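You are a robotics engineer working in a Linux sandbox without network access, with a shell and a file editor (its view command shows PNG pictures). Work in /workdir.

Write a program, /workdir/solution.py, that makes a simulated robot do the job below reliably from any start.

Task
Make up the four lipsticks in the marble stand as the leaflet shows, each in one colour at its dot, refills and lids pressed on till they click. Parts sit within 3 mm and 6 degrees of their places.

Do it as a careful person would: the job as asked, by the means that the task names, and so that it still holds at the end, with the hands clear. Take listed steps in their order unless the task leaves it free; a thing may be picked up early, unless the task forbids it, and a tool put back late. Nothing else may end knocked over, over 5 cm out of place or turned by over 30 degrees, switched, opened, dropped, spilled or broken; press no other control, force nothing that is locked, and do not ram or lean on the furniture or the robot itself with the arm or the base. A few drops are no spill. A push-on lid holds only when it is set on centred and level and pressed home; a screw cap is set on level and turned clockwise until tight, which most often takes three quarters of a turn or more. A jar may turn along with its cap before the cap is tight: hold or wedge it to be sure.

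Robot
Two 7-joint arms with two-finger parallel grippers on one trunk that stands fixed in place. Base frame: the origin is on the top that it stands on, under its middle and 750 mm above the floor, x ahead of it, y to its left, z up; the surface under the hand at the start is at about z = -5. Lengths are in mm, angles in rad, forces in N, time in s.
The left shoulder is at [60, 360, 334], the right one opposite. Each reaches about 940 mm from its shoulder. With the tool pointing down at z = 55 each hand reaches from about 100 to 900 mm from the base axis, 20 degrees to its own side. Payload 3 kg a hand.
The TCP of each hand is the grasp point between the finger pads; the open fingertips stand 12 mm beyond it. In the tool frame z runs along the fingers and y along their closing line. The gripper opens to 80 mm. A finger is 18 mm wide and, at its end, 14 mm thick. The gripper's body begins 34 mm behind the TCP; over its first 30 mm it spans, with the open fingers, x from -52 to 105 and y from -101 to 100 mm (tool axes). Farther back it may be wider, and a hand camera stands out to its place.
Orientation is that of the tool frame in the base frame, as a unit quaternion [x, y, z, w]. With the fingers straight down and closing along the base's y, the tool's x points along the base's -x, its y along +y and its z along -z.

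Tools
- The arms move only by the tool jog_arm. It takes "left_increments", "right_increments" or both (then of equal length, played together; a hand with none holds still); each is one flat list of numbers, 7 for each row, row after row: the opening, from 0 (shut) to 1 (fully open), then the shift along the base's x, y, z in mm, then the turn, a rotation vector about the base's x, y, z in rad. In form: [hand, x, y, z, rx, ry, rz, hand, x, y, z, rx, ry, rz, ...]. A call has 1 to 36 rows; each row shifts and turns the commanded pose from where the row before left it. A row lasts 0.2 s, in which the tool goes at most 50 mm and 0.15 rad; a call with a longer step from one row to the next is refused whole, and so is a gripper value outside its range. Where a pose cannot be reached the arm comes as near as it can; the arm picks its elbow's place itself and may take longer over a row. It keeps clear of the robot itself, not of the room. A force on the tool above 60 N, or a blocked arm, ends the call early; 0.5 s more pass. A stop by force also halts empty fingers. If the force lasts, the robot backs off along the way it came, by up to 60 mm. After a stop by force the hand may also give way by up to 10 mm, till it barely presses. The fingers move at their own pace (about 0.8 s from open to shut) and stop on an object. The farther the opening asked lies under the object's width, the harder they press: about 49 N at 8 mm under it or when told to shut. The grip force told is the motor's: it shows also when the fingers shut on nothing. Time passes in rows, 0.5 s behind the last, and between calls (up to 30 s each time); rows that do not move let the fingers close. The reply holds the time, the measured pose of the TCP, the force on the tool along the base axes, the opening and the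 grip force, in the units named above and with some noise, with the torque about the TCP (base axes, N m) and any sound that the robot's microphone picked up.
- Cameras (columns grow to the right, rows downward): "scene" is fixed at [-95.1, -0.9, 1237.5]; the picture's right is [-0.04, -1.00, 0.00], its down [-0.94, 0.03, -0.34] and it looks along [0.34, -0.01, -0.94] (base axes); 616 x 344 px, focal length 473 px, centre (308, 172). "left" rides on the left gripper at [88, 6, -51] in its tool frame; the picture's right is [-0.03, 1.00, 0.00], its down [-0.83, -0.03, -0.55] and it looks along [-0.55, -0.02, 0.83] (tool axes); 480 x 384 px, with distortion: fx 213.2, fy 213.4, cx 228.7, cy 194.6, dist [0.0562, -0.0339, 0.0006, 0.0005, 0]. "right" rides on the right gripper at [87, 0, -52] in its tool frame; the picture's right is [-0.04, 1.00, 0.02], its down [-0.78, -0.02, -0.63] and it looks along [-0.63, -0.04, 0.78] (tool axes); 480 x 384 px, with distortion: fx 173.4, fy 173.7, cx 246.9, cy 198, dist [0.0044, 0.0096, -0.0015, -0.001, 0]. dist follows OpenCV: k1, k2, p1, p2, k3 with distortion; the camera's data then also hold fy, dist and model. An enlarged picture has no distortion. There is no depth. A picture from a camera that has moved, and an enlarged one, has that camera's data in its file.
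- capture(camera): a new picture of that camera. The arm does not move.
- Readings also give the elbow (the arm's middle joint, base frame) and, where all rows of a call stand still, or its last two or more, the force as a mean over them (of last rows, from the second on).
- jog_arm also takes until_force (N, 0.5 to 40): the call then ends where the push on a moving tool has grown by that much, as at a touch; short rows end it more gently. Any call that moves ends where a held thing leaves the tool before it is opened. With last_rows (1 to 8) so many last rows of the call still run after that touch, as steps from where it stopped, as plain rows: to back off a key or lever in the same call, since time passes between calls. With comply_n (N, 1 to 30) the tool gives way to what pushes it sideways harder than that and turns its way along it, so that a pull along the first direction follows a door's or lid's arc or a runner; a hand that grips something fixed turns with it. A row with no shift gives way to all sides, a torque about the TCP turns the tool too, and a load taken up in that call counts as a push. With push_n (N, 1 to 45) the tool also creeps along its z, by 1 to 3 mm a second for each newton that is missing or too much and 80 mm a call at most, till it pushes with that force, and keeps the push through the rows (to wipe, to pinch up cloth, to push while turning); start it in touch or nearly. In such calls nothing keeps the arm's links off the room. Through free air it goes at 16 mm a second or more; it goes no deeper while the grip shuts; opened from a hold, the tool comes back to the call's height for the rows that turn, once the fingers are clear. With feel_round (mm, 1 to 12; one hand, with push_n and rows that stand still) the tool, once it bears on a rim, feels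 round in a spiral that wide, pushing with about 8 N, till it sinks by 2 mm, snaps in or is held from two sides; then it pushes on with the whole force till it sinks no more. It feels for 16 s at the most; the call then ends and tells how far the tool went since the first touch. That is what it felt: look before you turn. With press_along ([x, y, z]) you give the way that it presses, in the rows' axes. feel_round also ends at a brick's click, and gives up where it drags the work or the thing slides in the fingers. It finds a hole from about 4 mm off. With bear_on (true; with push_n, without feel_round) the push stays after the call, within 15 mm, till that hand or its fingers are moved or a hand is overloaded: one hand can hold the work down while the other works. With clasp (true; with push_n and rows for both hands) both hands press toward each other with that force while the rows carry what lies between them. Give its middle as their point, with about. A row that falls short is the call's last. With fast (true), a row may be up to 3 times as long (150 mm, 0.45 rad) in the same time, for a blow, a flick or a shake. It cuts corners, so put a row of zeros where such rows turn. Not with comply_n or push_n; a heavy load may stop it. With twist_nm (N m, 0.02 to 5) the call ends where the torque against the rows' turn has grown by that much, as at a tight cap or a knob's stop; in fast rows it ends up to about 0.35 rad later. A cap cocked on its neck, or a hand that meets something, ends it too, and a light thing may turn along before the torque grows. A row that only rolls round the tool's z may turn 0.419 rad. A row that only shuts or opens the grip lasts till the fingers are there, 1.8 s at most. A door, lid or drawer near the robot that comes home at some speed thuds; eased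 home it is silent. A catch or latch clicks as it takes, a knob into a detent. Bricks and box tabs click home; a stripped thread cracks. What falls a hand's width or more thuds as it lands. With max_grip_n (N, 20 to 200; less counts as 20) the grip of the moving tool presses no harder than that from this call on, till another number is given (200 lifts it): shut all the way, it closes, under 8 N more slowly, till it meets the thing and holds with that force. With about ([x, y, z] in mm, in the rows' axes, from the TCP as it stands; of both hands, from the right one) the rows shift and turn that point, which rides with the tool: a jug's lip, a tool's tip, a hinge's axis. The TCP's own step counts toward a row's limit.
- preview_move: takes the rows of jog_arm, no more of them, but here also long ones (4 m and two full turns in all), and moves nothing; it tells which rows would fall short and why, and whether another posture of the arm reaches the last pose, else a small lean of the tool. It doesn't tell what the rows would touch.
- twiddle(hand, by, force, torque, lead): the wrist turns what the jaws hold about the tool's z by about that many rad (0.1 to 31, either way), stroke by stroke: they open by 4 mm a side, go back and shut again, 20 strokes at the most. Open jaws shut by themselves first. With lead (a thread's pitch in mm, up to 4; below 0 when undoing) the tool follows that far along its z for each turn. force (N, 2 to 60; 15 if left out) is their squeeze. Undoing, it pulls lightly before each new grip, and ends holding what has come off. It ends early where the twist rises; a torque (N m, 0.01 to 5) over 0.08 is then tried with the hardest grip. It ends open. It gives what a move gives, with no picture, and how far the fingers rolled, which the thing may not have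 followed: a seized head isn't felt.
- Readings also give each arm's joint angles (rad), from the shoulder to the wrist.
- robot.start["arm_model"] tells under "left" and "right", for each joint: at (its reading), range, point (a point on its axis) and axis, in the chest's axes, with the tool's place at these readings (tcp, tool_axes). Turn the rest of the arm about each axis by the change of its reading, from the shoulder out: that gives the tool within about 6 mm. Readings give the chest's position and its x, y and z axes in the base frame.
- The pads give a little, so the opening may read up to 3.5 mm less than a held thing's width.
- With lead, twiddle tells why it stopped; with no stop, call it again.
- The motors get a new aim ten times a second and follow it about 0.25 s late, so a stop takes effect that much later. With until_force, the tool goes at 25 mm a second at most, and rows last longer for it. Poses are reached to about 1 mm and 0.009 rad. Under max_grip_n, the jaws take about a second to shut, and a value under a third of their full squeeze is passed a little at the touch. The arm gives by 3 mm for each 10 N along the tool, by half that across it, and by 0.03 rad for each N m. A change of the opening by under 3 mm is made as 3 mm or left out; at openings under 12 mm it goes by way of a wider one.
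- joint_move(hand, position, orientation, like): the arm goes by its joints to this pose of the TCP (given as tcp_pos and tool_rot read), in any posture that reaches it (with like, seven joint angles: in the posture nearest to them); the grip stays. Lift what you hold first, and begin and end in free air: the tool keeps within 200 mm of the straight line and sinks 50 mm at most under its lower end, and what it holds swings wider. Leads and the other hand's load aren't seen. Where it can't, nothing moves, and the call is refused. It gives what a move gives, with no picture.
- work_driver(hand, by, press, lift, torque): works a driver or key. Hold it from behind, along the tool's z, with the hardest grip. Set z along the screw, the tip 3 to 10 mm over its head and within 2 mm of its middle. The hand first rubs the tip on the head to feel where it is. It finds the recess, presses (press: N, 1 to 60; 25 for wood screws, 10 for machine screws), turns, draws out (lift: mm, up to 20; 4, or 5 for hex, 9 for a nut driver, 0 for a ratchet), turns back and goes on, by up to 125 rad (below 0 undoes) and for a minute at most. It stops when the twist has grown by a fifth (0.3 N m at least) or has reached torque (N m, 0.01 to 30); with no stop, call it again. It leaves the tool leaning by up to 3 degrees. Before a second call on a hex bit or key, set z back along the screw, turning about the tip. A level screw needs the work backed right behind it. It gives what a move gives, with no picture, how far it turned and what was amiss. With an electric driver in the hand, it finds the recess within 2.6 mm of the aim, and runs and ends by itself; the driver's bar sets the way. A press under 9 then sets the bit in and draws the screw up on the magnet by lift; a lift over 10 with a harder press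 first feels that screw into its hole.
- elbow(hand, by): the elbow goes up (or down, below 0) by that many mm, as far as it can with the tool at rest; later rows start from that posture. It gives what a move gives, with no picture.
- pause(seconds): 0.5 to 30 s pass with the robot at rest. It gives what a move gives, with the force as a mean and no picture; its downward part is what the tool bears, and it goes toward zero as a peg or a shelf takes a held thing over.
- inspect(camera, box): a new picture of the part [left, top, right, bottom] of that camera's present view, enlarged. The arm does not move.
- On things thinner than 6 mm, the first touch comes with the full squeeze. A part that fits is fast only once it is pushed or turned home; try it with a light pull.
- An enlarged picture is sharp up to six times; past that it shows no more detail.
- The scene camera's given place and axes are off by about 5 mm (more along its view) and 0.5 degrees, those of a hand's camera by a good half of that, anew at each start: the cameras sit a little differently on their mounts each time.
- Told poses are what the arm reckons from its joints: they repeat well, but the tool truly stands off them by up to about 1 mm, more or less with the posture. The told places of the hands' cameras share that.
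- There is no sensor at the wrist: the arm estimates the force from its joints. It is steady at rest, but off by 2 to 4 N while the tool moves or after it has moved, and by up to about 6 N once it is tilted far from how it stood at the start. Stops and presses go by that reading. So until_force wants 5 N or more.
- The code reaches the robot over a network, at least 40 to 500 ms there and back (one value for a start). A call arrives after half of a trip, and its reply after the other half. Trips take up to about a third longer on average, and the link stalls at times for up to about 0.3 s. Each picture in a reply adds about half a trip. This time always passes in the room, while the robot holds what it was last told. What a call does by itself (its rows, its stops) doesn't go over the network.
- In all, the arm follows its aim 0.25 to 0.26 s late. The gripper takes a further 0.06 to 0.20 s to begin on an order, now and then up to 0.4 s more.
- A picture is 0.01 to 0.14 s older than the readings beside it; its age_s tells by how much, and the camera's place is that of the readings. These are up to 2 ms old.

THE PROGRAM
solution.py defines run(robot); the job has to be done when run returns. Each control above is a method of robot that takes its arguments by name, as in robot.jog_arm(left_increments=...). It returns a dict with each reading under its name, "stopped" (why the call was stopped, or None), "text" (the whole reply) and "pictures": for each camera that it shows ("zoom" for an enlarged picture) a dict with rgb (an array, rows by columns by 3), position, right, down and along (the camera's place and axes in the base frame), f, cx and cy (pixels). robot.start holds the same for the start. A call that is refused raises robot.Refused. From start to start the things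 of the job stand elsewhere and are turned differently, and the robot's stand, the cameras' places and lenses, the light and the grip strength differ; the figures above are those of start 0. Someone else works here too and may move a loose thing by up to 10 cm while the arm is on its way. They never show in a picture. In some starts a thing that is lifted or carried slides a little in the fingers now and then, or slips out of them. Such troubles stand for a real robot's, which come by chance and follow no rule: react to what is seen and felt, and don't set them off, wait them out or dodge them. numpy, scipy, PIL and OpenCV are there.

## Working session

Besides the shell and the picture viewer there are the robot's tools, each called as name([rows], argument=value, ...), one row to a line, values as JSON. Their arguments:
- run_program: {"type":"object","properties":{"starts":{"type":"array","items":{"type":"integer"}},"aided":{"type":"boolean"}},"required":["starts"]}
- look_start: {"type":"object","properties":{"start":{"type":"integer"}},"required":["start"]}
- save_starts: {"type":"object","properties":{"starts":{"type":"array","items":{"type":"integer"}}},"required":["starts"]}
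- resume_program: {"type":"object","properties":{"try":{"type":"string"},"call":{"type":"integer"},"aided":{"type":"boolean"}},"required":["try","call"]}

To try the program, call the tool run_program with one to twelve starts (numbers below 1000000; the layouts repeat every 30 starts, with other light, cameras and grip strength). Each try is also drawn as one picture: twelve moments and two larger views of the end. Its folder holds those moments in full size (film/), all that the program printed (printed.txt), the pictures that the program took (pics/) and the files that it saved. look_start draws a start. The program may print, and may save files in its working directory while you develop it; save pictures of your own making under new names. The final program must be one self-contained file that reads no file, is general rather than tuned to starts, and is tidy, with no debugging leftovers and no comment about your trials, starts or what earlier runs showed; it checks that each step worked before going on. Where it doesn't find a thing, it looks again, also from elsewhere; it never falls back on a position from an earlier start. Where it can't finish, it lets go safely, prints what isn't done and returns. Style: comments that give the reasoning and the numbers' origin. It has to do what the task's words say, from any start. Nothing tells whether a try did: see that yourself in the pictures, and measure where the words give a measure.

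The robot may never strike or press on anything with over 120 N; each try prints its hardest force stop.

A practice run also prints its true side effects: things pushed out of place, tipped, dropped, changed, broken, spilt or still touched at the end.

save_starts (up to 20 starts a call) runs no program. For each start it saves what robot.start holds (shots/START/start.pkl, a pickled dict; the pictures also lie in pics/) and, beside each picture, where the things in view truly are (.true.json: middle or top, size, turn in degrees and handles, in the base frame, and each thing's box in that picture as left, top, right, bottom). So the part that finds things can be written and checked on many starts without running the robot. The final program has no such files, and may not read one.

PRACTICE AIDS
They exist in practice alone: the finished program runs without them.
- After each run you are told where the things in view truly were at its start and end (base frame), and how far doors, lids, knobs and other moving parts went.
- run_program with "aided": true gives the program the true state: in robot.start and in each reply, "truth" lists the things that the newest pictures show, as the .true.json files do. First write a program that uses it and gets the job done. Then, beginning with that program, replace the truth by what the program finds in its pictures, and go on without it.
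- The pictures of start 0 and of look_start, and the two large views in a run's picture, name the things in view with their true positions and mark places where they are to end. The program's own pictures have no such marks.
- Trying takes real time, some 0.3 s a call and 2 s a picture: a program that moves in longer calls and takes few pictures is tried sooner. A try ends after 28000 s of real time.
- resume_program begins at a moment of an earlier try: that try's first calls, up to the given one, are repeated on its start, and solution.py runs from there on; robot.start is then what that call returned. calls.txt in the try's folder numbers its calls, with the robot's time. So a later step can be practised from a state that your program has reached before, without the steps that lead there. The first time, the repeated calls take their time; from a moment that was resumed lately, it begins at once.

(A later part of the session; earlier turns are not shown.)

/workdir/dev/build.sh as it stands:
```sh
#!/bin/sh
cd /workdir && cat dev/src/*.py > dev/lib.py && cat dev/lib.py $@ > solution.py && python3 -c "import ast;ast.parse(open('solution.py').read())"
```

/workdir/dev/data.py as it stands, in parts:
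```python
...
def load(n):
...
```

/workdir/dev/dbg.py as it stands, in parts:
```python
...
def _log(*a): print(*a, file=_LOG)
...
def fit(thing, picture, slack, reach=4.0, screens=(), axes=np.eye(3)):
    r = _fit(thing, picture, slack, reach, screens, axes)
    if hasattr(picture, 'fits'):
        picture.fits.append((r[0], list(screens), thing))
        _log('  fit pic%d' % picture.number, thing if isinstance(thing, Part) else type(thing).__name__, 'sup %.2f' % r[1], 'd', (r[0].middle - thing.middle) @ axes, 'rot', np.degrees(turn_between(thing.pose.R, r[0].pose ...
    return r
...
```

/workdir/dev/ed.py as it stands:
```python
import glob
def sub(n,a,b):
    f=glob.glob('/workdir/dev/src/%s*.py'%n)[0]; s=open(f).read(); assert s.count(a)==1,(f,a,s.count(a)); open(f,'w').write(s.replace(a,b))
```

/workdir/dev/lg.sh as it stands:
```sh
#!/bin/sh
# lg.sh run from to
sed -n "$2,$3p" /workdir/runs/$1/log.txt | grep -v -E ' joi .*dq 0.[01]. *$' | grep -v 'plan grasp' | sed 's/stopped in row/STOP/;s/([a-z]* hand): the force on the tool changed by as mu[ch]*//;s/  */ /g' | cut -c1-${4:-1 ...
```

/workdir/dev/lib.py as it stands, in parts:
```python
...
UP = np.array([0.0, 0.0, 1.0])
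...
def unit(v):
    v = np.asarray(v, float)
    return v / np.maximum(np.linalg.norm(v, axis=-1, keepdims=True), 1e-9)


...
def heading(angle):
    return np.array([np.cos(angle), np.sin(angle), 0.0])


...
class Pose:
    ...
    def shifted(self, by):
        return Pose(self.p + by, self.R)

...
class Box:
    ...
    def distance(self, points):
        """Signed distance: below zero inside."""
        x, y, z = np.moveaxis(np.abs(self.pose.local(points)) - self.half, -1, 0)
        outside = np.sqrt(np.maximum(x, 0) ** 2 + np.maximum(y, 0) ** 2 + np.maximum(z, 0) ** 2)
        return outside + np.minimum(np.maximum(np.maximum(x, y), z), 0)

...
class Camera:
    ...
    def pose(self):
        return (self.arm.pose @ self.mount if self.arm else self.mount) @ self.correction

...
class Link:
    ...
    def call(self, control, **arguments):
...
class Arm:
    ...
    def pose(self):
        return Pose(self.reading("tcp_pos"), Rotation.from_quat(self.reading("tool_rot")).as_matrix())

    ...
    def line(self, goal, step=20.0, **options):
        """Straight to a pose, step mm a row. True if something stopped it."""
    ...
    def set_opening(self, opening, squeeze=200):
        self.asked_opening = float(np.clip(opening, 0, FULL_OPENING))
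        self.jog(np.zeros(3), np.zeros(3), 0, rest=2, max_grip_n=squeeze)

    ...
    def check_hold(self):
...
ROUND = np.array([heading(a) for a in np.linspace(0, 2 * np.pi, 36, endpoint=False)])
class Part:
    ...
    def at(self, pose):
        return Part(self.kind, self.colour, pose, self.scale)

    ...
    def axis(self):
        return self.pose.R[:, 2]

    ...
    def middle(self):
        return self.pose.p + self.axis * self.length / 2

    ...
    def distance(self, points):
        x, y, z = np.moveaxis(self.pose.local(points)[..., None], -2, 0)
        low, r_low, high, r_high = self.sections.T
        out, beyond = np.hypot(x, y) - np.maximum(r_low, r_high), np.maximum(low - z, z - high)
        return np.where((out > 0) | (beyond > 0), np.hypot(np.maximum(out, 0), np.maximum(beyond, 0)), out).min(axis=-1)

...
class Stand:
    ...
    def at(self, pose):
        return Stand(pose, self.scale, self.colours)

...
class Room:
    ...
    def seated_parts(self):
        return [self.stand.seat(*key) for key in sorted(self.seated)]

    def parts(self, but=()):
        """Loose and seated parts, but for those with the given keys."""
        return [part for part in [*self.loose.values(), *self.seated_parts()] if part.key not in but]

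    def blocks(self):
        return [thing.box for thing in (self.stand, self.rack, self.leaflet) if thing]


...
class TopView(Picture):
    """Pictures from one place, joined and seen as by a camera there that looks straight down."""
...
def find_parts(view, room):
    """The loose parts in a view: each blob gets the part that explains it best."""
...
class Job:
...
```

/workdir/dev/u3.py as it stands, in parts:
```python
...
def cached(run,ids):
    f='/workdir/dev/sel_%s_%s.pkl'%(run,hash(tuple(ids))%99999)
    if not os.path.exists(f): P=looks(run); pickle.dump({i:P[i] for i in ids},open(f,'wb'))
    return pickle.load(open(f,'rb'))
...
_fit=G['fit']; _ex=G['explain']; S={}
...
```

```bash
cd /workdir/dev && sed -n '/^def resting_ways/,$p' src/60_finding.py; sed -n '/def note_parts/,$p' src/80_eyes.py
```

```text
def resting_ways(place, room):
    """How a part may rest near a place: (kind, axis, height of its middle, sunk, hole or None, odds)."""
    scale, stand = room.stand.scale, room.stand
    floors = [(room.table, 1.0)] + [(thing.box.pose.p[2] + thing.box.half[2], 0.9) for thing in (stand, room.rack)
                                    if thing and thing.box.distance(place) < 40]
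    for kind in KINDS:
        part = Part(kind, 0, None, scale)
        for floor, odds in floors:
            yield kind, UP, floor + part.length / 2, 0.0, None, odds
            if kind != "refill":
                yield kind, -UP, floor + part.length / 2, 0.0, None, odds * 0.95
            for axis in ROUND:
                yield kind, axis, floor + part.radius, 0.0, None, odds
        holes = [(stand.seat(kind, colour).pose.p, stand.pose.p[2] + SEATS["lid"] * scale * (kind != "case"))
                 for colour in range(4) if (kind, colour) not in room.seated
                 and (kind == "case" or ("case", colour) in room.seated)]
        if kind == "refill" and room.rack:
            holes += [(foot, room.table + Rack.SIZE[2] * scale) for foot in room.rack.pose.world(Rack.FLOORS * scale)]
        for foot, rim in holes:
            if np.linalg.norm(foot - place) < 130:
                yield kind, UP, foot[2] + part.length / 2, rim - foot[2], foot, 1.05


def explain(view, evidence, colour, blob, room):
    """The parts that could make a coloured blob, as (score, share of the best possible score, part, sunk)."""
    half, play = int(85 / view.cell), int(18 / view.cell)
    spot = blob.mean(axis=0)
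    corner = np.int32(spot) - half
    tint, gold, black, value = (cv2.getRectSubPix(plane, (2 * (half + play) + 1,) * 2, tuple(np.float64(corner + half)))
                                for plane in (evidence[colour], evidence[GOLD], evidence[BLACK], view.value))
    # A bore is black, or has the part's colour at half its brightness; that tells it from a closed end.
    shaded = ramp(value / np.float32(np.percentile(view.value[blob[:, 1], blob[:, 0]], 85)), 0.8, 0.5)
    windows = {TINT: tint, GOLD: gold, BLACK: black, PLAIN: np.maximum(tint * (0.4 + 1.3 * shaded), -0.1)}
    blocks, guesses = room.blocks(), []
    for kind, axis, z, sunk, hole, odds in resting_ways(view.on_level(spot, room.table + 25), room):
        part = Part(kind, colour, None, room.stand.scale)
        # The blob is a refill's bullet, mostly the end face of an upturned part, or else the whole side.
        tint_at = part.length * (0.82 if kind == "refill" else 0.33 if axis[2] < 0 else 0.5)
        foot = view.on_level(spot, z + axis[2] * (tint_at - part.length / 2)) - axis * tint_at
        part.pose = Pose(foot, frame_about(axis))
        canvas = part.paint(view, corner, (2 * half + 1,) * 2, sunk)
        x, y, width, height = cv2.boundingRect(np.uint8(canvas >= 0))
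        canvas = canvas[y:y + height, x:x + width]
        scores = sum(cv2.matchTemplate(window[y:y + height + 2 * play, x:x + width + 2 * play],
                                       np.float32(canvas == look), cv2.TM_CCORR) for look, window in windows.items())
        _, score, _, at = cv2.minMaxLoc(scores)
        part.pose = part.pose.shifted(view.on_level(spot + at - play, z) - view.on_level(spot, z))
        if hole is not None:
            possible = np.linalg.norm(part.pose.p - hole) < 9
        else:
            under = part.middle - UP * (part.length / 2 if axis[2] else part.radius)
            possible = (min(box.distance(under + 6 * UP) for box in blocks) > 0
                        and min(under[2] - room.table, *(box.distance(under) for box in blocks)) < 2)
        if possible and not room.leaflet.box.hides(view.pose.p, part.middle, -2.0):
            odds *= 0.8 if part.key in room.seated else 1.0
            guesses.append((score * odds, score / np.isin(canvas, (TINT, GOLD)).sum(), part, sunk))
    return sorted(guesses, key=lambda guess: -guess[0])


def find_parts(view, room):
    """The loose parts in a view: each blob gets the part that explains it best."""
    stand, eye = room.stand, view.pose.p
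    ignored = ~table_in(view, room)
    known = np.zeros(view.valid.shape, np.uint8)
    for part in room.seated_parts():
        known |= part.paint(view, (0, 0), known.shape, stand.pose.p[2] - part.pose.p[2]) >= 0
    for spot in Stand.DOTS:
        rim = stand.pose.world((spot + Stand.DOT_RADIUS * ROUND) * stand.scale)
        cv2.fillConvexPoly(known, np.int32(view.project(rim)), 1)
    fringe = cv2.getStructuringElement(cv2.MORPH_ELLIPSE, (2 * int(2.5 / view.cell) + 1,) * 2)
    ignored |= cv2.dilate(known, fringe) > 0

    # A pixel speaks for a look that it is like and against one that it is not. Glints, above all
    # narrow ones, may be gold, and where stand or rack are seen, they may be hiding the rest of a part.
    tinted, glint = view.like[..., :4].sum(axis=-1), ramp(view.value / view.table_light, 1.1, 1.35)
    glint += glint - ndimage.grey_opening(glint, int(9 / view.cell))
    evidence = [1.3 * view.like[..., colour] + 0.4 * tinted - 0.7 for colour in range(4)]
    evidence.append(np.minimum(1.7 * view.like[..., GOLD] + 0.8 * glint * (1 - tinted) - 0.7, 1))
    evidence.append(0.8 * view.like[..., BLACK] - 0.3)
    for block in filter(None, (stand, room.rack)):
        covered = view.mask(lambda places: block.box.hides(eye, places), room.table)
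        evidence[BLACK][covered] = 0
        for plane in evidence:
            plane[covered] = np.maximum(plane[covered], -0.15)

    found = {}
    blobs = [(colour, blob) for colour in range(4) for blob in view.blobs(
        ndimage.binary_opening((view.like[..., colour] > 0.5) & ~ignored, iterations=int(1.2 / view.cell)), 22, 9000)]
    while blobs:
        blobs.sort(key=lambda entry: len(entry[1]))
        colour, blob = blobs.pop()
        for plane in evidence:
            plane[ignored] = -0.1
        guesses = [guess for guess in explain(view, evidence, colour, blob, room) if guess[1] > 0.18]
        rivals = []
        for score, share, part, sunk in guesses:
            if score > 0.8 * guesses[0][0] and len(rivals) < 5 and not any(
                    part.kind == rival.kind and part.axis @ rival.axis > 0.8 for _, _, rival, _ in rivals):
                part, support = fit(part, view, (3, 3, 0, 0, 0, 0.1), 3.0, room.blocks() + room.seated_parts())
                rivals.append((score / guesses[0][0] + 0.7 * support, share + support, part, sunk))
        if not rivals:
            continue
        _, sureness, part, sunk = max(rivals, key=lambda rival: rival[0])
        if sureness < 0.85:
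            continue
        if sureness > found.get(part.key, (None, 0))[1]:
            found[part.key] = part, sureness
        ignored |= cv2.dilate(np.uint8(part.paint(view, (0, 0), known.shape, sunk) >= 0), fringe) > 0
        blobs = [(c, b[~ignored[b[:, 1], b[:, 0]]]) for c, b in blobs + [(colour, blob)]]
        blobs = [(c, b) for c, b in blobs if 22 < len(b) * view.cell ** 2 and len(b) < len(blob)]
    return [part for part, _ in found.values()]


def find_in_seats(view, room, keys):
    """A part that has slipped straight into its seat shows little colour of its own, so its outline is tried there.

    Not so a case's: from above, the gold ring of an empty hole would pass for it.
    """
    fits = [fit(room.stand.seat(*key), view, (1, 1, 2, 0, 0, 0), 3.0, [room.stand.box] + room.parts())
            for key in keys if key[0] != "case" and room.is_ready_for(*key)]
    return [part for part, support in fits if support > 0.45]
    def note_parts(self, view, familiar=()):
        """Parts that are wholly in the view replace what was known of them and of their places.

        In a hand's shadow the hues drift, so a part found in the place of a familiar one keeps that one's colour.
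        """
        room, noted = self.room, []
        for part in find_parts(view, room) + find_in_seats(view, room, self.missing()):
            for old in familiar:
                if old.kind == part.kind and old.distance(part.middle) < 0:
                    part.colour = old.colour
            columns, rows = np.int32(np.clip(view.project(part.surface()), 0, view.size - 1)).T
            if np.mean(view.valid[rows, columns] & view.shows(part.surface())) > 0.9 and part.key not in room.seated:
                room.loose = {other.key: other for other in room.loose.values() if part.distance(other.middle) > 4}
                room.loose[part.key] = part
                noted.append(part.key)
        return noted

    def get_to_know(self):
        """Find everything, and measure the cameras, the set's scale and the table's height."""
        room, middle = self.room, spread((150, -300), (450, 300), self.room.table, 10)
        room.stand = room.leaflet = room.rack = None
        self.mover.park(*self.mover.arms)
        tiles = self.overview(self.scene)
        self.scene.balance(tiles, middle, TABLE_TINT)
        view = self.top_view(tiles)
        self.note_blocks(view)
        for arm in self.mover.arms:
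            if len(room.blocks()) < 3 and self.go_and_see(np.array([400.0, 0, 0]), [400], [arm], [0]):
                pictures = self.overview(arm.camera)
                arm.camera.balance(pictures, middle, TABLE_TINT)
                self.note_blocks(self.top_view(pictures))
        if not (room.stand and room.leaflet):
            raise Setback("the stand or the leaflet is not to be seen")
        self.note_parts(view)
        self.calibrate_hands()

        self.mover.park(*self.mover.arms)
        picture = self.scene.look_at(ball(room.stand.middle, 160))
        seen = find_stand(self.top_view([picture], room.stand.middle, 200), room)
        if seen:
            self.scene.balance(tiles + [picture], marble(seen))
            correction = scene_correction(picture.pose, seen, room.stand)
            self.scene.correction @= correction
            for tile in tiles:
                tile.pose @= correction
            view = self.top_view(tiles)
            room.leaflet, room.loose = find_leaflet(view, room) or room.leaflet, {}
            self.note_blocks(view)
            self.note_parts(view)

    def calibrate_hands(self):
        """Each hand looks at the stand from high up, then from lower down and turned either way."""
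        room, views = self.room, []
        looks = [((230, 190), (0, -0.4, 0.4)), ((115, 160), (1.3, 1.0, 1.6)), ((115, 160), (-1.3, -1.0, -1.6))]
        for arm in self.mover.arms:
            facing = np.arctan2(*(room.stand.middle - arm.kinematics.shoulder)[1::-1])
            for heights, turns in looks:
                if self.go_and_see(room.stand.middle, heights, [arm], facing + np.array(turns)):
                    seen, picture = self.sight_stand(arm)
                    views.append((arm.hand, picture, seen))
                    room.stand = seen
        corrections, stand, worst = calibrate(views, room.stand, self.touch_stand(self.mover.arms[-1]))
        if worst > 2.5 or len(views) < 5:
            raise Setback("the hands' views of the stand do not agree")
        room.stand, room.table = stand, stand.pose.p[2] - Stand.SIZE[2] * stand.scale
        for arm in self.mover.arms:
            arm.camera.correction @= corrections[arm.hand]

    def sight_stand(self, arm):
        for radius in (130, 300):
            middle = self.room.stand.middle
            picture = arm.camera.look_at(middle + (self.room.stand.box.edges() - middle) * radius / 115,
                                         middle + (radius - 80) * ROUND)
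            if not self.room.seated:
                arm.camera.balance([picture], marble(self.room.stand))
            seen = find_stand(self.top_view([picture], middle, radius + 15), self.room)
            if seen:
                return fit(seen, picture, (5, 5, 5, 0.005, 0.005, 0.03), 2.0, self.room.seated_parts())[0], picture
        raise Lost("the stand is not where it was")

    def touch_stand(self, arm):
        """The height of the stand's top, by a light touch of the shut fingers between its dots."""
        spot = self.room.stand.pose.world([0, -8, TIP_REACH])
        option = self.mover.choose([Option(arm, [downward(spot + lift * UP, yaw) for lift in (70, 8)], plays=(5.0,))
                                    for yaw in YAWS])
        if not option:
            raise Setback("there is no room to touch the stand")
        arm.set_opening(0)
        self.mover.go(option)
        arm.line(Pose(spot + 20 * UP, option.poses[0].R))
        left = arm.feel_to(Pose(spot - 18 * UP, option.poses[0].R), 2.0)
        top = arm.pose.p[2] - TIP_REACH
        arm.line(option.poses[0])
        arm.set_opening(FULL_OPENING / 2)
        if left < 1.5:
            raise Setback("the fingers did not meet the stand")
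        return top

    def survey(self):
        """With the arms out of the way, all things anew from the scene camera."""
        self.mover.park(*self.mover.arms)
        view = self.top_view(self.overview(self.scene))
        seen = find_stand(view, self.room)
        # What the hands have measured is kept, unless it differs by more than this camera's error.
        if seen and not self.levelled(seen, view).pose.near(self.room.stand.pose, 5, 0.02):
            self.room.stand = self.levelled(seen, view)
        self.note_blocks(view)
        self.note_parts(view)

    def missing(self):
        there = self.room.seated | set(self.room.loose) | {arm.load.key for arm in self.mover.arms if arm.load}
        return set(itertools.product(KINDS, range(4))) - there

    def look_round(self, place):
        place = np.array([*place[:2], self.room.table])
        with contextlib.suppress(Setback):   # a look that no arm gets to is left out
            arm = self.go_and_see(place, (210, 280), yaws=self.some_yaws()) or self.go_and_see(place, (210, 280))
            if arm:
                self.note_parts(self.top_view(arm.camera.tiles(place + 150 * ROUND, 1.0), place, 210))

    def search(self, wanted):
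        """The hands look over the table, first under the scene camera, to which a case there is only a glare."""
        spots = [(170, 120), (170, -120), (400, 0), (400, 250), (400, -250), (260, 420), (260, -400),
                 (580, 400), (580, -330)]
        spots.sort(key=lambda spot: np.linalg.norm(spot - self.scene.pose.p[:2] - [150, 0]))
        for spot in spots + [(80, 150), (80, -150)]:   # beside the head, the arms have least room
            if wanted & self.missing():
                self.look_round(spot)

    def look_closely(self, arm, key):
        """The part before the hand, to a fraction of a millimetre, and its neighbours."""
        room, expected = self.room, self.room.loose[key]
        picture = arm.camera.look_at(ball(expected.middle, 55))
        if room.rack and room.rack.box.distance(expected.middle) < 45:
            rack, support = fit(room.rack, picture, (2, 2, 0, 0, 0, 0.01), 4.0, room.parts() + [room.stand.box])
            room.rack = rack if support > 0.5 else room.rack
        if room.leaflet.box.distance(expected.middle) < 45:
            leaflet, support = fit(room.leaflet, picture, (0, 2, 0, 0, 0, 0.005), 4.0,
                                   room.parts() + room.blocks()[:-1], room.leaflet.pose.R)
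            room.leaflet = leaflet if support > 0.6 else room.leaflet
        del room.loose[key]
        known = key in self.note_parts(self.top_view([picture], expected.middle, 110), [expected, *room.loose.values()])
        if known or all(other.distance(expected.middle) > 4 for other in room.loose.values()):
            part, support = fit(room.loose.get(key, expected), picture, (3, 3, 0.4, 0.02, 0.02, 0.1),
                                2.0 if known else 5.0, room.blocks() + room.parts([key]))
            if support > (0.3 if known else 0.6):
                room.loose[key] = part
                return
        room.loose.pop(key, None)
        self.look_round(expected.middle)
        raise Setback(f"the {expected} is not where it was")

    def see_load(self, holder, picture):
        """How the part really sits in the fingers; it may have slid or swung between the pads."""
        expected, axes = holder.held, holder.pose.R
        screens = [box.carried(holder.pose) for box in holder.blinds()]
        best, best_support = fit(expected, picture, (0.7, 0.7, 1.0, 0.01, 0.02, 0.01), 2.0, screens, axes)
        # One picture tells distance poorly, so a slide has to explain it clearly better than none.
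        to_beat = best_support + 0.12
        slides = [Pose(slide, np.eye(3)) for slide in (np.zeros(3), *(7 * ROUND[::6, [0, 2, 1]]))]
        swings = [Pose(np.zeros(3), turn([0, way * angle, 0])) for angle in np.arange(0.2, 1.5, 0.2) for way in (-1, 1)]
        for change in slides + swings:
            if best_support > 0.85:
                break
            part, support = fit(expected.at(holder.pose @ change @ holder.load.pose), picture,
                                (5, 1.5, 5, 0.02, 0.2, 0.02), 4.0, screens, axes)
            if support > max(best_support, to_beat):
                best, best_support = part, support
        if best_support < 0.45:
            raise Setback(f"the {expected} is not to be made out in the {holder.hand} hand")
        holder.load = best.at(holder.pose.inverse() @ best.pose)

    def see_stand(self, arm, picture):
        room = self.room
        screens = room.parts() + ([arm.held] if arm.load else [])
        stand, support = fit(room.stand, picture, (4, 4, 1, 0.002, 0.002, 0.03), 5.0, screens)
        # Glare can wash out the dots; then a part that sits in the stand may vouch for its place.
        if support < 0.5 and not any(self.see_seated(arm, picture, stand, key)[1] > 0.7 for key in room.seated):
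            room.stand = self.levelled(*self.sight_stand(arm))
            raise Setback("the stand has been moved")
        room.stand = self.levelled(stand, picture)
        return stand

    def see_seated(self, arm, picture, stand, key, slack=(1, 1, 0, 0, 0, 0)):
        """A part in its seat, and its support. A case has nearly a millimetre of play in its hole."""
        screens = [stand.box] + self.room.parts([key]) + ([arm.held] if arm.load else [])
        return fit(stand.seat(*key), picture, slack, 3.0, screens)

    def see_seat(self, arm):
        """Where the held part's foot has to go. Part and seat are in one picture, so the camera's errors cancel."""
        kind, colour = arm.load.key
        picture = arm.camera.look_at(ball(self.room.stand.seat("case", colour).middle, 48),
                                     ball(arm.held.middle, arm.load.length / 2 + 8))
        self.see_load(arm, picture)
        stand = self.see_stand(arm, picture)
        foot = stand.seat(kind, colour).pose.p
        if kind == "case":
            return foot
        expected = stand.seat(KINDS[KINDS.index(kind) - 1], colour)
        below, support = self.see_seated(arm, picture, stand, expected.key)
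        if support < 0.3:
            self.check_home(arm, expected.key)
            raise Setback(f"the {expected} is hard to make out from this side")
        return foot + below.pose.p - expected.pose.p

    def has_risen(self, arm, key, rise):
        """Whether a part that was let go in its seat has come up with the hand."""
        stand = self.room.stand
        picture = arm.camera.look_at(ball(stand.seat(*key).middle, 36))
        screens = [stand.box] + self.room.parts([key]) + [box.carried(arm.pose) for box in arm.blinds()]
        down, up = (fit(stand.seat(*key).at(stand.seat(*key).pose.shifted(lift * UP)), picture,
                        (3, 3, 0.5, 0.06, 0.06, 0), 5.0, screens)[1] for lift in (0, rise))
        return up > down

    def check_home(self, arm, key):
        """A part has to be seen in its seat, from here or else from one of three other sides."""
        room = self.room
        for look in range(4):
            seat = room.stand.seat(*key)
            with contextlib.suppress(Setback):
                if not look or self.go_and_see(seat.middle, (110, 150), [arm], self.some_yaws()):
                    case = room.stand.seat("case", seat.colour)
                    picture = arm.camera.look_at(ball(case.middle, 48), ball(seat.middle, 36))
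                    stand = self.see_stand(arm, picture)
                    part, support = self.see_seated(arm, picture, stand, key, (1, 1, 5, 0.02, 0.02, 0))
                    if support > 0.4 and part.pose.near(stand.seat(*key).pose, 2.5, 0.08):   # inside 3 mm and 6 degrees
                        return room.doubtful.discard(key)
        # A case can be taken up and put in again. What has clicked is one piece with its case, and is left alone.
        if seat.kind == "case":
            room.seated.remove(key)
        else:
            room.doubtful.add(key)
        raise Lost(f"the {seat} is not to be seen in its place")
```

```bash
cd /workdir/dev && cat src/50_fitting.py | sed -n 1,124p; cat u3.py; sed -n 1,40p show.py
```

```text
# ---------------------------------------------------- fitting things to edges


def likeness(rgb, level, palest=0.14):
    """How much each pixel is like each look (last axis), from 0 to 1. level is the table's brightness."""
    hsv = cv2.cvtColor(np.float32(rgb).reshape(-1, 1, 3), cv2.COLOR_RGB2HSV).reshape(rgb.shape)
    hue, saturation, value = (hsv[..., 0] - 180) % 360 + 180, hsv[..., 1], hsv[..., 2]
    coloured = ramp(saturation, palest, 0.32) * ramp(saturation * value, 7, 20)
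    # Balanced on the marble, the hues run purple 265, pink 328, red 353, orange 380 and
    # gold 402. Pink is paler than red and gold paler than orange, so those borders slant.
    borders = [245, 295, 352 - 16 * saturation, 368, 380 + 14 * saturation, 432]
    past = [ramp(hue - border, -3, 3) for border in borders]
    purple, pink, red, orange, gold = (coloured * (a - b) for a, b in zip(past, past[1:]))
    black = ramp(value / level, 0.62, 0.3) * (1 - coloured)
    return np.stack([red, orange, pink, purple, gold, black, 0 * black], axis=-1)


class Edges:
    """Where a picture shows a thing's edges, searched up to reach mm from where they are expected."""

    def __init__(self, picture, thing, reach, screens=()):
        points, normals, looks = thing.outline(picture)
        places = thing.pose.world(points)
        keep = (looks[:, 0] != looks[:, 1]) & picture.shows(places, 4)
        for screen in screens:
            keep &= ~screen.hides(picture.pose.p, places, 1.0)
        self.picture, self.points, self.normals = picture, points[keep], normals[keep]
        self.mm = picture.pixel_size(thing.middle)
        self.pixels, self.weights = picture.project(places[keep]), np.zeros(keep.sum())
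        if keep.any():
            self.search(looks[keep], reach / self.mm)

    def search(self, looks, reach):
        step = max(1.0, reach / 14)
        offsets = np.arange(-int(reach / step) - 6, int(reach / step) + 7) * step
        lines = self.pixels[:, None] + offsets[:, None] * self.normals[:, None]
        beside = self.normals[:, None, ::-1] * [-1, 1]
        rgb = np.mean([self.picture.sample(lines + k * beside) for k in (-1.2, 0, 1.2)], axis=0)
        like = likeness(rgb, self.picture.level, palest=0.03)
        # Black has to stand out against shadows too, so here it counts by the ratio of brightness.
        like[..., BLACK] = -np.log(rgb.max(axis=-1) + 8)
        rows = np.arange(len(lines))
        change = ndimage.gaussian_filter1d(like[rows, :, looks[:, 1]] - like[rows, :, looks[:, 0]], 1.6, order=1) * 5
        best = 4 + np.argmax((np.minimum(change, 1.2) * (1 - 0.4 * np.abs(offsets) / offsets[-1]))[:, 4:-4], axis=1)
        # The looks tell which edge it is; the steepest change of colour next to it tells where exactly.
        steep = np.linalg.norm(ndimage.gaussian_filter1d(rgb, 0.8, axis=1, order=1), axis=-1)
        peak = best - 2 + np.argmax(steep[rows[:, None], best[:, None] + np.arange(-2, 3)], axis=1)
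        before, at, after = (steep[rows, peak + k] for k in (-1, 0, 1))
        fraction = np.clip((after - before) / np.maximum(2 * (2 * at - before - after), 1e-6), -0.5, 0.5)
        self.pixels = self.pixels + (offsets[peak] + fraction * step)[:, None] * self.normals
        self.weights = ramp(change[rows, best], 0.15, 0.5)

    def misses(self, pose):
        """How far, in mm, the edges of the thing at that pose lie from those found."""
        return dot(self.picture.project(pose.world(self.points)) - self.pixels, self.normals) * self.mm

    def support(self, pose):
        """The share of the expected edges that are there."""
        hits = (np.abs(self.misses(pose)) < max(0.6, self.mm)) & (self.weights > 0.3)
        return hits.sum() / max(len(hits), 30)


def fit(thing, picture, slack, reach=4.0, screens=(), axes=np.eye(3)):
    """Move a thing onto its edges. Returns it and the share of its edges that were found.

    slack tells how far it may be off along (mm) and about (rad) the given axes; 0 holds it.
    """
    def moved(x):
        spin = turn(axes @ (x[3:] * slack[3:]))
        place = thing.middle + spin @ (thing.pose.p - thing.middle) + axes @ (x[:3] * slack[:3])
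        return Pose(place, spin @ thing.pose.R)

    x = np.zeros(6)
    for narrowed in (reach, reach * 0.6, reach * 0.3, 1.0, 0.8):
        edges = Edges(picture, thing.at(moved(x)), max(narrowed, 0.8), screens)
        for tolerance in np.geomspace(narrowed, max(narrowed / 5, edges.mm / 2), 5):
            misses = edges.misses(moved(x))
            slopes = np.column_stack([edges.misses(moved(x + 0.01 * d)) - misses for d in np.eye(6)]) / 0.01
            # Neighbouring edge points share their errors, so each counts as good to 1 mm only.
            trust = edges.weights / (1 + (misses / tolerance) ** 2) ** 2
            x -= np.linalg.solve(slopes.T * trust @ slopes + np.eye(6), slopes.T @ (trust * misses) + x)
    return thing.at(moved(x)), edges.support(moved(x))


def calibrate(views, stand, top):
    """Corrections for the hand cameras, the stand at its true scale, and the worst miss in mm.

    views holds (hand, picture, the stand as fitted in it), taken with the hands at several
    heights and turns; top is the height of the stand's top, as touched.
    """
    def unpack(x):
        corrections = {hand: Pose(v[:3], turn(v[3:])) for hand, v in zip(HANDS, x[4:].reshape(2, 6))}
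        pose = Pose([*(stand.pose.p[:2] + x[:2]), top], turn(UP * x[2]) @ stand.pose.R)
        return corrections, Stand(pose, stand.scale + x[3], stand.colours)

    def misses(x):
        corrections, true = unpack(x)
        # A hand camera is told to about 3 mm and 0.3 degrees, and the arm is true to about 0.5 mm.
        rows = [(x[4:].reshape(4, 3) / [[3.0], [0.005], [3.0], [0.005]]).ravel()]
        for hand, picture, seen in views:
            holes = Stand.HOLES[picture.shows(seen.pose.world(Stand.HOLES * seen.scale), 40)]
            before_lens = picture.pose.local(seen.pose.world(holes * seen.scale)) * true.scale / seen.scale
            places = (picture.pose @ corrections[hand]).world(before_lens)
            rows.append((places - true.pose.world(holes * true.scale)).ravel() / 0.5)
        return np.concatenate(rows)

    result = least_squares(misses, np.zeros(16), loss="soft_l1", f_scale=2.0, x_scale="jac")
    return *unpack(result.x), 0.5 * np.abs(result.fun[12:]).max(initial=0)


def scene_correction(told, seen, stand):
    """The correction of the scene camera's pose that puts the stand it saw where the stand is."""
    marks = np.vstack([Stand.HOLES, Stand.DOTS])
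    rays = unit(told.local(seen.pose.world(marks * seen.scale)))

    def misses(x):
        before_lens = (told @ Pose(x[:3], turn(x[3:]))).local(stand.pose.world(marks * stand.scale))
        # It is told to about 5 mm, more along its view, and 0.5 degrees.
        return np.concatenate([np.cross(before_lens, rays).ravel() / 0.3, x / [5, 5, 10, 0.009, 0.009, 0.009]])

    x = least_squares(misses, np.zeros(6), x_scale="jac").x
    return Pose(x[:3], turn(x[3:]))
from show import *
import lib
def cached(run,ids):
    f='/workdir/dev/sel_%s_%s.pkl'%(run,hash(tuple(ids))%99999)
    if not os.path.exists(f): P=looks(run); pickle.dump({i:P[i] for i in ids},open(f,'wb'))
    return pickle.load(open(f,'rb'))
G=lib.find_parts.__globals__
_fit=G['fit']; _ex=G['explain']; S={}
def ex(*a):
    g=_ex(*a); S.clear(); S.update({id(x[2]):(x[0]/g[0][0],x[1]) for x in g}); print('  blob',COLOURS[a[2]],len(a[3])); return g
def ft(t,*a,**k):
    r=_fit(t,*a,**k)
    if id(t) in S: print('     ',t,t.middle.round(),t.axis.round(1),'rel %.2f share %.2f'%S[id(t)],'sup %.2f'%r[1])
    return r
G['fit']=ft; G['explain']=ex
def find(ps,mid,rad):
    room=ps[0].room; room.leaflet=room.leaflet.at(room.leaflet.pose); mid=np.array(mid,float)
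    v=TopView(ps,mid[:2]-rad,mid[:2]+rad,room.table+10,.8 if rad>=150 else .6); print([p.number for p in ps])
    r=lib.find_parts(v,room); print('  =>',[(str(p),p.middle.round().tolist(),p.axis.round(1).tolist()) for p in r]); return v
if __name__=='__main__':
    P=cached('039_start2',[220,232,253,255,259,260])
    for p in P.values(): find([p],(469,-203),150)
from data import *
import lib
def revive(o):
    if isinstance(o,dict) and '__c' in o:
        x=object.__new__(getattr(lib,o['__c'])); x.__dict__.update({k:np.float32(v) if k=='rgb' else revive(v) for k,v in o.items() if k!='__c'}); return x
    if isinstance(o,(list,tuple)): return type(o)(revive(v) for v in o)
    if isinstance(o,dict): return {k:revive(v) for k,v in o.items()}
    return o
def looks(run):
    P=revive(pickle.load(open(sorted(glob.glob('/workdir/runs/%s/looks.pkl'%run))[-1],'rb')))
    for p in P: p.room=revive(pickle.loads(p.room))
    return P
def draw(p):
    im=bgr(p.rgb); last={}
    for t,s,_ in p.fits: last[str(t) if isinstance(t,Part) else type(t)]=(t,s)
    for t,s in last.values(): im=overlay(p,t,screens=s,im=im)
    cv2.putText(im,str(p.number),(5,25),0,.8,(0,255,255),2); return im
if __name__=='__main__':
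    P=looks(sys.argv[1]); ids=[int(i) for i in sys.argv[2].split(',')]; c=min(len(ids),4)
    mont([draw(P[i]) for i in ids],c,'/workdir/dev/a.png',int(sys.argv[3]) if len(sys.argv)>3 else 360*c)
```

```bash
cd /workdir/dev && python3 - <<'E'
from ed import sub
sub('60','''                yield kind, UP, foot[2] + part.length / 2, rim - foot[2], foot, 1.05
''','''                yield kind, UP, foot[2] + part.length / 2, rim - foot[2], foot, 1.05
                # A case that falls on its hole may stick in the mouth, leaning by about 40 degrees.
                for way in ROUND[::2] if kind == "case" and np.linalg.norm(foot - place) < 40 else ():
                    yield kind, unit(UP + 0.8 * way), rim + 11 * scale, 0.0, np.array([*foot[:2], rim - 3]), 0.95
''')
E
./build.sh dev/dbg.py; ./lg.sh 043_start14 247 336 | grep -E "fit|RECOV|pink case \[|grasp" | cut -c1-140; ./lg.sh 043_start21 228 280 | grep -E "fit|RECOV|purple case \[" | cut -c1-140;  ./lg.sh 043_start21 456 522 | grep -E "fit|RECOV|purple case \[" | cut -c1-140
```

```text
 fit pic69 pink case sup 0.38 d [-0.7 -2.3 -0. ] rot [ 0.1 -0. 0. ]
 pink lid [130 15 9] [-0.4 0.9 0. ]; orange lid [409 59 9] [ 0.7 -0.7 0. ]; pink case [301 152 33] [-0.8 -0.5 0. ]; purple refill [388 129 7
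RECOVER the pink case is not where it was
 pink case [303 152 33] [-1. -0.2 0. ]
 fit pic71 pink case sup 0.42 d [-1.3 -0.3 0. ] rot [ 0. -0. -0.5]
 pink case [305 153 33] [-1. -0.1 0. ]
 fit pic72 pink case sup 0.43 d [-0.1 -0. 0. ] rot [-0. 0. 0.2]
RECOVER the right hand did not get hold of the pink case
 fit pic73 pink case sup 0.12 d [ 0.3 0.2 -0. ] rot [-0. 0. -0.8]
RECOVER the pink case is not where it was
 pink lid [130 15 9] [-0.4 0.9 0. ]; pink case [298 145 33] [-0.3 -1. 0. ]
 pink case [300 148 33] [-0.5 -0.9 0. ]
 fit pic88 pink case sup 0.41 d [ 0.1 0. -0. ] rot [ 0. -0. 0.2]
RECOVER the right hand did not get hold of the pink case
 purple case [242 72 30] [0.8 0.6 0. ]
 fit pic64 purple case sup 0.40 d [-0.1 0.4 0. ] rot [ 0. -0. -1.7]
RECOVER the right hand did not get hold of the purple case
 purple case [247 68 30] [ 0.5 -0.9 0. ]
 fit pic65 purple case sup 0.39 d [-0.2 0. 0. ] rot [-0. -0. -0.8]
 purple case [245 71 30] [ 0.6 -0.8 0. ]
 fit pic66 purple case sup 0.45 d [-0. 0. -0.] rot [-0. -0. -0.4]
RECOVER the right hand did not get hold of the purple case
 purple case [234 51 30] [ 1. -0.2 0. ]
 fit pic122 purple case sup 0.53 d [-0.1 -0.1 -0. ] rot [-0. -0. 1.]
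RECOVER the right hand did not get hold of the purple case
 purple case [241 62 30] [0.3 0.9 0. ]
 fit pic123 purple case sup 0.79 d [ 0.7 -0.3 0. ] rot [-0. 0. -0.1]
 purple case [241 61 30] [0.4 0.9 0. ]
 fit pic124 purple case sup 0.90 d [ 0.1 0.1 -0. ] rot [-0.1 0. -0.2]
 fit pic125 purple case sup 0.99 d [-0.1 0. -0.8] rot [ 0. -0.8 -0.1]
DROP purple case [229.3 52.8 137.6]
```

```bash
cd /workdir/dev && cat > u7.py <<'E'
from u3 import *
for run,ids,xy in (('043_start14',[69,70,71,72,73,88],(302,151)),('043_start21',[64,65,66,122,123],(243,68))):
    P=cached(run,ids)
    for p in P.values():
        room=p.room; room.leaflet=room.leaflet.at(room.leaflet.pose); mid=np.array(xy,float)
        v=TopView([p],mid-60,mid+60,room.table+10,.6)
        import io,contextlib
        with contextlib.redirect_stdout(io.StringIO()): r=lib.find_parts(v,room)
        for q in r:
            if q.kind=='case' and q.distance(np.array([*xy,30]))<15:
                print(p.number,q,q.middle,q.axis,end=' | ')
                for sl in ((3,3,.4,.02,.02,.1),(3,3,1,.1,.1,.1)):
                    f,s=_fit(q,p,sl,2.0,room.blocks()+room.seated_parts()) if 0 else lib.Edges and __import__('u3')._fit(q,p,sl,2.0,room.blocks()+room.seated_parts())
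                    print(f.middle.round(1),'tilt %.0f sup %.2f'%(np.degrees(np.arccos(f.axis[2])),s),end=' | ')
                print()
E
python3 u7.py | sed 's/  */ /g'
```

```text
69 pink case [303.3 152. 32.73] [-0.62 -0.02 0.78] | [303.2 152.2 32.8] tilt 38 sup 0.91 | [303.1 152.3 32.8] tilt 38 sup 0.92 | 
70 pink case [301.58 151.95 32.73] [-0.62 -0.05 0.78] | [301.6 152.1 32.7] tilt 39 sup 0.91 | [301.6 152.1 32.7] tilt 39 sup 0.91 | 
71 pink case [301.1 151.15 32.73] [-0.62 -0.04 0.78] | [301.2 151.2 32.7] tilt 39 sup 0.96 | [301.4 151.3 32.7] tilt 40 sup 0.97 | 
72 pink case [300.92 151.77 32.73] [-0.62 -0.04 0.78] | [301.1 151.8 32.7] tilt 39 sup 0.99 | [301.3 151.8 32.7] tilt 40 sup 1.00 | 
73 pink case [297.89 144.74 32.73] [-0.32 -0.53 0.78] | [298.2 145. 32.7] tilt 39 sup 0.99 | [298.4 145.1 32.6] tilt 41 sup 0.99 | 
88 pink case [297.53 144.16 32.73] [-0.34 -0.53 0.78] | [297.9 144.8 32.7] tilt 39 sup 0.88 | [297.9 144.8 32.8] tilt 41 sup 0.98 | 
64 purple case [245.04 74.6 29.11] [0.5 0.37 0.78] | [245. 74.6 29.1] tilt 39 sup 0.93 | [244.9 74.6 28.9] tilt 40 sup 0.94 | 
65 purple case [246.92 67.25 29.11] [ 0.48 -0.4 0.78] | [246.9 67.2 29.1] tilt 39 sup 0.61 | [247.1 66.9 29.1] tilt 47 sup 0.88 | 
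66 purple case [248.34 65.77 29.11] [ 0.47 -0.41 0.78] | [248.3 65.8 29.1] tilt 39 sup 0.65 | [247.7 66.4 29. ] tilt 41 sup 0.73 | 
122 purple case [239. 50.54 29.11] [ 0.59 -0.2 0.78] | [239.1 50.5 29.1] tilt 39 sup 0.68 | [237.6 50.8 28.9] tilt 43 sup 0.98 | 
123 purple case [240.82 61.55 29.57] [0.35 0.94 0. ] | [241.5 61.3 29.6] tilt 90 sup 0.80 | [241.5 61.2 29.6] tilt 90 sup 0.81 | 
```

```bash
cd /workdir/dev && python3 - <<'E'
from ed import sub
sub('80','''            part, support = fit(room.loose.get(key, expected), picture, (3, 3, 0.4, 0.02, 0.02, 0.1),
                                2.0 if known else 5.0, room.blocks() + room.parts([key]))
''','''            part = room.loose.get(key, expected)
            leans = 0.2 < abs(part.axis[2]) < 0.95
            part, support = fit(part, picture, (3, 3, 1, 0.1, 0.1, 0.1) if leans else (3, 3, 0.4, 0.02, 0.02, 0.1),
                                2.0 if known else 5.0, room.blocks() + room.parts([key]))
''')
sub('75','abs(part.axis[2]) > 0.75','part.stands')
sub('90','abs(part.axis[2]) > 0.75','part.stands')
sub('40','''    def radius_at(self, z):''','''    @property
    def stands(self):
        """On either end, if perhaps at a lean."""
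        return abs(self.axis[2]) > 0.6

    def radius_at(self, z):''')
E
cat > drops2.py <<'E'

# ---- test harness: lets parts fall over their seats on purpose (never part of the final program)
_R = np.random.default_rng(); _D = collections.Counter()
_li = Job.lower_in
def _li2(self, arm, home, above):
    k = arm.load.kind
    if _D[k] < {'case': 4, 'refill': 1, 'lid': 4}[k] and _R.random() < 0.6:
        _D[k] += 1; off = heading(_R.uniform(0, 7)) * _R.uniform(*{'case': (3, 8), 'refill': (1, 4), 'lid': (1.5, 7)}[k])
        arm.line(above.shifted(off)); _log('DROP', arm.load, arm.pose.p, 'off %.1f' % np.linalg.norm(off)); o = arm.opening
        arm.set_opening(o + 14); arm.link.call('pause', seconds=1.0)
        arm.line(arm.pose.shifted(35 * UP))
        arm.set_opening(0); arm.set_opening(0)
        t = arm.link.call('capture', camera='scene').get('truth', []) + arm.link.call('capture', camera=arm.hand).get('truth', [])
        _log('DROPPED', sorted({(x['name'][9:], tuple(x['centre']), x['tilt']) for x in t if x['name'][9:] == arm.load.kind}))
        arm.check_hold()
    _li(self, arm, home, above)
Job.lower_in = _li2
E
./build.sh dev/dbg.py dev/drops2.py
```

```text
(no output)
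```

run_program(starts=[14,21,6], aided=true)

```text
start 14: the program ran to its end; ended at 1329 s after 937 calls; force stops 0; side effects: none; picture: runs/047_start14/film.png
truly, at the start (base frame, mm): lipstick stand middle [295.0, 173.0, 10.0], turned -76.0 degrees; lipstick case middle [320.0, 21.0, 16.0], turned 53.0 degrees; lipstick case middle [258.0, 83.0, 16.0], turned 126.0 degrees; lipstick case middle [265.0, 431.0, 16.0], turned -151.0 degrees; lipstick case middle [197.0, 215.0, 16.0], turned 101.0 degrees; lipstick refill middle [384.0, 220.0, 7.0], turned 71.0 degrees; lipstick lid middle [206.0, -177.0, 9.0], turned -175.0 degrees; lipstick refill middle [459.0, -6.0, 7.0], turned 107.0 degrees; lipstick lid middle [409.0, 58.0, 9.0], turned 137.0 degrees; lipstick refill middle [356.0, 337.0, 7.0], turned 49.0 degrees; lipstick lid middle [129.0, 14.0, 9.0], turned -66.0 degrees; lipstick refill middle [388.0, 128.0, 7.0], turned 141.0 degrees; lipstick lid middle [228.0, 498.0, 9.0], turned 7.0 degrees; leaflet middle [572.0, 229.0, 128.0], turned -78.0 degrees; refill rack middle [436.0, 186.0, 8.0], turned -75.0 degrees
truly, at the end (base frame, mm): lipstick stand middle [295.0, 173.0, 10.0], turned -75.0 degrees; lipstick case middle [283.0, 247.0, 24.0], turned 8.0 degrees; lipstick case middle [296.0, 199.0, 24.0], turned -70.0 degrees; lipstick case middle [308.0, 151.0, 24.0], turned 165.0 degrees; lipstick case middle [321.0, 104.0, 24.0], turned -34.0 degrees; lipstick refill middle [283.0, 247.0, 54.0], turned 108.0 degrees; lipstick lid middle [283.0, 247.0, 66.0], turned 120.0 degrees; lipstick refill middle [296.0, 199.0, 54.0], turned 151.0 degrees; lipstick lid middle [296.0, 199.0, 66.0], turned -135.0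 degrees; lipstick refill middle [308.0, 151.0, 54.0], turned 134.0 degrees; lipstick lid middle [308.0, 151.0, 66.0], turned 18.0 degrees; lipstick refill middle [321.0, 104.0, 54.0], turned 150.0 degrees; lipstick lid middle [321.0, 104.0, 66.0], turned 40.0 degrees
Setback: the orange case has slipped out of the right hand.
Setback: the orange case has shifted in the right hand.
Setback: the orange case has slipped out of the left hand.
Setback: the purple case has slipped out of the right hand.
Setback: the purple case has shifted in the right hand.
Setback: the orange case has slipped out of the left hand.
Setback: the orange case has shifted in the right hand.
Setback: the pink refill has slipped out of the left hand.
Setback: the purple lid has slipped out of the right hand.
Setback: the purple lid is not where it was.
Setback: the pink lid has slipped out of the right hand.
All four lipsticks are made up.

start 21: the program ran to its end; ended at 1811 s after 1010 calls; force stops 0; side effects: none; picture: runs/047_start21/film.png
truly, at the start (base frame, mm): lipstick stand middle [309.0, 71.0, 8.0], turned 174.0 degrees; lipstick case middle [257.0, -19.0, 13.0], turned -147.0 degrees; lipstick case middle [358.0, 1.0, 13.0], turned -88.0 degrees; lipstick case middle [378.0, 269.0, 13.0], turned -143.0 degrees; lipstick case middle [473.0, 172.0, 13.0], turned -63.0 degrees; lipstick refill middle [482.0, 3.0, 29.0], turned 163.0 degrees; lipstick lid middle [317.0, 161.0, 7.0], turned 5.0 degrees; lipstick refill middle [327.0, -82.0, 5.0], turned -130.0 degrees; lipstick lid middle [418.0, -155.0, 7.0], turned -62.0 degrees; lipstick refill middle [491.0, 49.0, 29.0], turned -39.0 degrees; lipstick lid middle [406.0, 149.0, 7.0], turned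 -49.0 degrees; lipstick refill middle [499.0, 95.0, 29.0], turned 157.0 degrees; lipstick lid middle [243.0, -281.0, 7.0], turned 97.0 degrees; leaflet middle [610.0, -63.0, 133.0], turned -99.0 degrees; refill rack middle [487.0, 26.0, 6.0], turned -100.0 degrees
truly, at the end (base frame, mm): lipstick stand middle [257.0, 111.0, 8.0], turned 171.0 degrees; lipstick case middle [325.0, 92.0, 21.0], turned 72.0 degrees; lipstick case middle [286.0, 100.0, 28.0], turned -78.0 degrees; lipstick case middle [279.0, -1.0, 13.0], turned 27.0 degrees; lipstick case middle [181.0, 114.0, 30.0], turned -105.0 degrees; lipstick lid middle [325.0, 92.0, 60.0], turned 120.0 degrees; lipstick refill middle [327.0, -82.0, 5.0], turned -130.0 degrees; lipstick lid middle [418.0, -155.0, 7.0], turned -62.0 degrees; lipstick refill middle [491.0, 49.0, 29.0], turned -39.0 degrees; lipstick lid middle [406.0, 149.0, 7.0], turned -49.0 degrees; lipstick refill middle [499.0, 95.0, 29.0], turned 157.0 degrees; lipstick lid middle [243.0, -281.0, 7.0], turned 97.0 degrees
k case is not where it was.
Setback: the purple case has slipped out of the right hand.
Setback: the purple case is not where it was.
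Setback: the purple case is not where it was.
Setback: the orange case is not where it was.
Setback: the stand is not where it was.
Setback: the stand has been moved.
Setback: the orange case has slipped out of the left hand.
Setback: the stand is not where it was.
Setback: the stand has been moved.
Setback: the pink case has slipped out of the right hand.
Setback: the orange case is not where it was.
Setback: the right hand did not get hold of the pink case.
Setback: the purple case is not where it was.
Setback: the purple case is not where it was.
Setback: the right hand did not get hold of the purple case.
Setback: the purple case is not where it was.
Setback: the right hand did not get hold of the pink case.
Setback: the pink case is not where it was.
Setback: the purple case is not where it was.
Setback: the orange case is not where it was.
Setback: the pink case is not where it was.
Setback: the orange case is not where it was.
Setback: the purple case is not where it was.
Setback: the orange case is not where it was.
Setback: the pink case is not where it was.
Setback: the orange case has shifted in the right hand.
Setback: the orange case is not where it was.
Setback: the pink case has shifted in the right hand.
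Setback: the stand has been moved.
Setback: the orange case has slipped out of the left hand.
Setback: the purple case is not where it was.
Setback: the purple case is not where it was.
Setback: the purple case is not where it was.
Setback: the right hand did not get hold of the red refill.
Setback: the stand is not where it was.
Setback: the stand has been moved.
Setback: the red lid is not where it was.
Setback: the red lid has slipped out of the left hand.
Setback: the red lid is not where it was.
Setback: the right hand did not get hold of the red lid.
Setback: the right hand did not get hold of the red lid.
Setback: the right hand did not get hold of the red lid.
Setback: the right hand did not get hold of the red lid.
Setback: the red lid is not where it was.
Setback: the right hand did not get hold of the red lid.
Setback: the red lid is not where it was.
Setback: the right hand did not get hold of the red lid.
Setback: the right hand did not get hold of the red lid.
Not in place: orange case, pink case, purple case, orange refill, pink refill, purple refill, red lid, orange lid, pink lid, purple lid.

start 6: the program ran to its end; ended at 2072 s after 1211 calls; force stops 0; side effects: none; picture: runs/047_start6/film.png
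truly, at the start (base frame, mm): lipstick stand middle [326.0, 87.0, 7.0], turned -71.0 degrees; lipstick case middle [481.0, -20.0, 12.0], turned -161.0 degrees; lipstick case middle [226.0, -37.0, 12.0], turned -175.0 degrees; lipstick case middle [198.0, 145.0, 12.0], turned -130.0 degrees; lipstick case middle [236.0, 246.0, 12.0], turned -30.0 degrees; lipstick refill middle [440.0, 142.0, 28.0], turned 45.0 degrees; lipstick lid middle [124.0, 196.0, 6.0], turned -62.0 degrees; lipstick refill middle [412.0, 55.0, 4.0], turned 111.0 degrees; lipstick lid middle [379.0, -99.0, 6.0], turned 162.0 degrees; lipstick refill middle [266.0, 290.0, 4.0], turned -144.0 degrees; lipstick lid middle [217.0, 49.0, 6.0], turned -65.0 degrees; lipstick refill middle [389.0, 167.0, 4.0], turned 112.0 degrees; lipstick lid middle [408.0, -187.0, 6.0], turned -26.0 degrees; leaflet middle [581.0, 171.0, 134.0], turned -75.0 degrees; refill rack middle [447.0, 120.0, 5.0], turned -72.0 degrees
truly, at the end (base frame, mm): lipstick stand middle [326.0, 90.0, 7.0], turned -71.0 degrees; lipstick case middle [310.0, 158.0, 20.0], turned 156.0 degrees; lipstick case middle [326.0, 115.0, 20.0], turned -145.0 degrees; lipstick case middle [342.0, 70.0, 20.0], turned 123.0 degrees; lipstick case middle [357.0, 26.0, 20.0], turned -174.0 degrees; lipstick refill middle [310.0, 158.0, 48.0], turned 105.0 degrees; lipstick lid middle [310.0, 158.0, 59.0], turned -172.0 degrees; lipstick refill middle [326.0, 115.0, 48.0], turned 108.0 degrees; lipstick lid middle [326.0, 115.0, 59.0], turned 91.0 degrees; lipstick lid middle [342.0, 70.0, 59.0], turned 131.0 degrees; lipstick refill middle [357.0, 26.0, 48.0], turned -30.0 degrees; lipstick lid middle [357.0, 26.0, 59.0], turned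 85.0 degrees
Setback: the pink case is not where it was.
Setback: the pink case has slipped out of the right hand.
Setback: the purple case has slipped out of the right hand.
Setback: the purple case has slipped out of the right hand.
Setback: the purple case has shifted in the right hand.
Setback: the red case has shifted in the right hand.
Setback: the red case has slipped out of the right hand.
Setback: the pink case has slipped out of the right hand.
Setback: the pink case has slipped out of the left hand.
Setback: the pink case has shifted in the right hand.
Setback: the pink case has slipped out of the left hand.
Setback: the orange refill has slipped out of the right hand.
Setback: the pink refill has slipped out of the right hand.
Setback: the pink lid has slipped out of the left hand.
Setback: the purple lid has slipped out of the right hand.
Setback: the purple lid is not where it was.
Setback: the purple lid is not where it was.
Setback: the purple lid is not where it was.
Setback: the purple lid is not where it was.
Setback: the left hand did not get hold of the purple lid.
Setback: the purple lid is not where it was.
All four lipsticks are made up.
```

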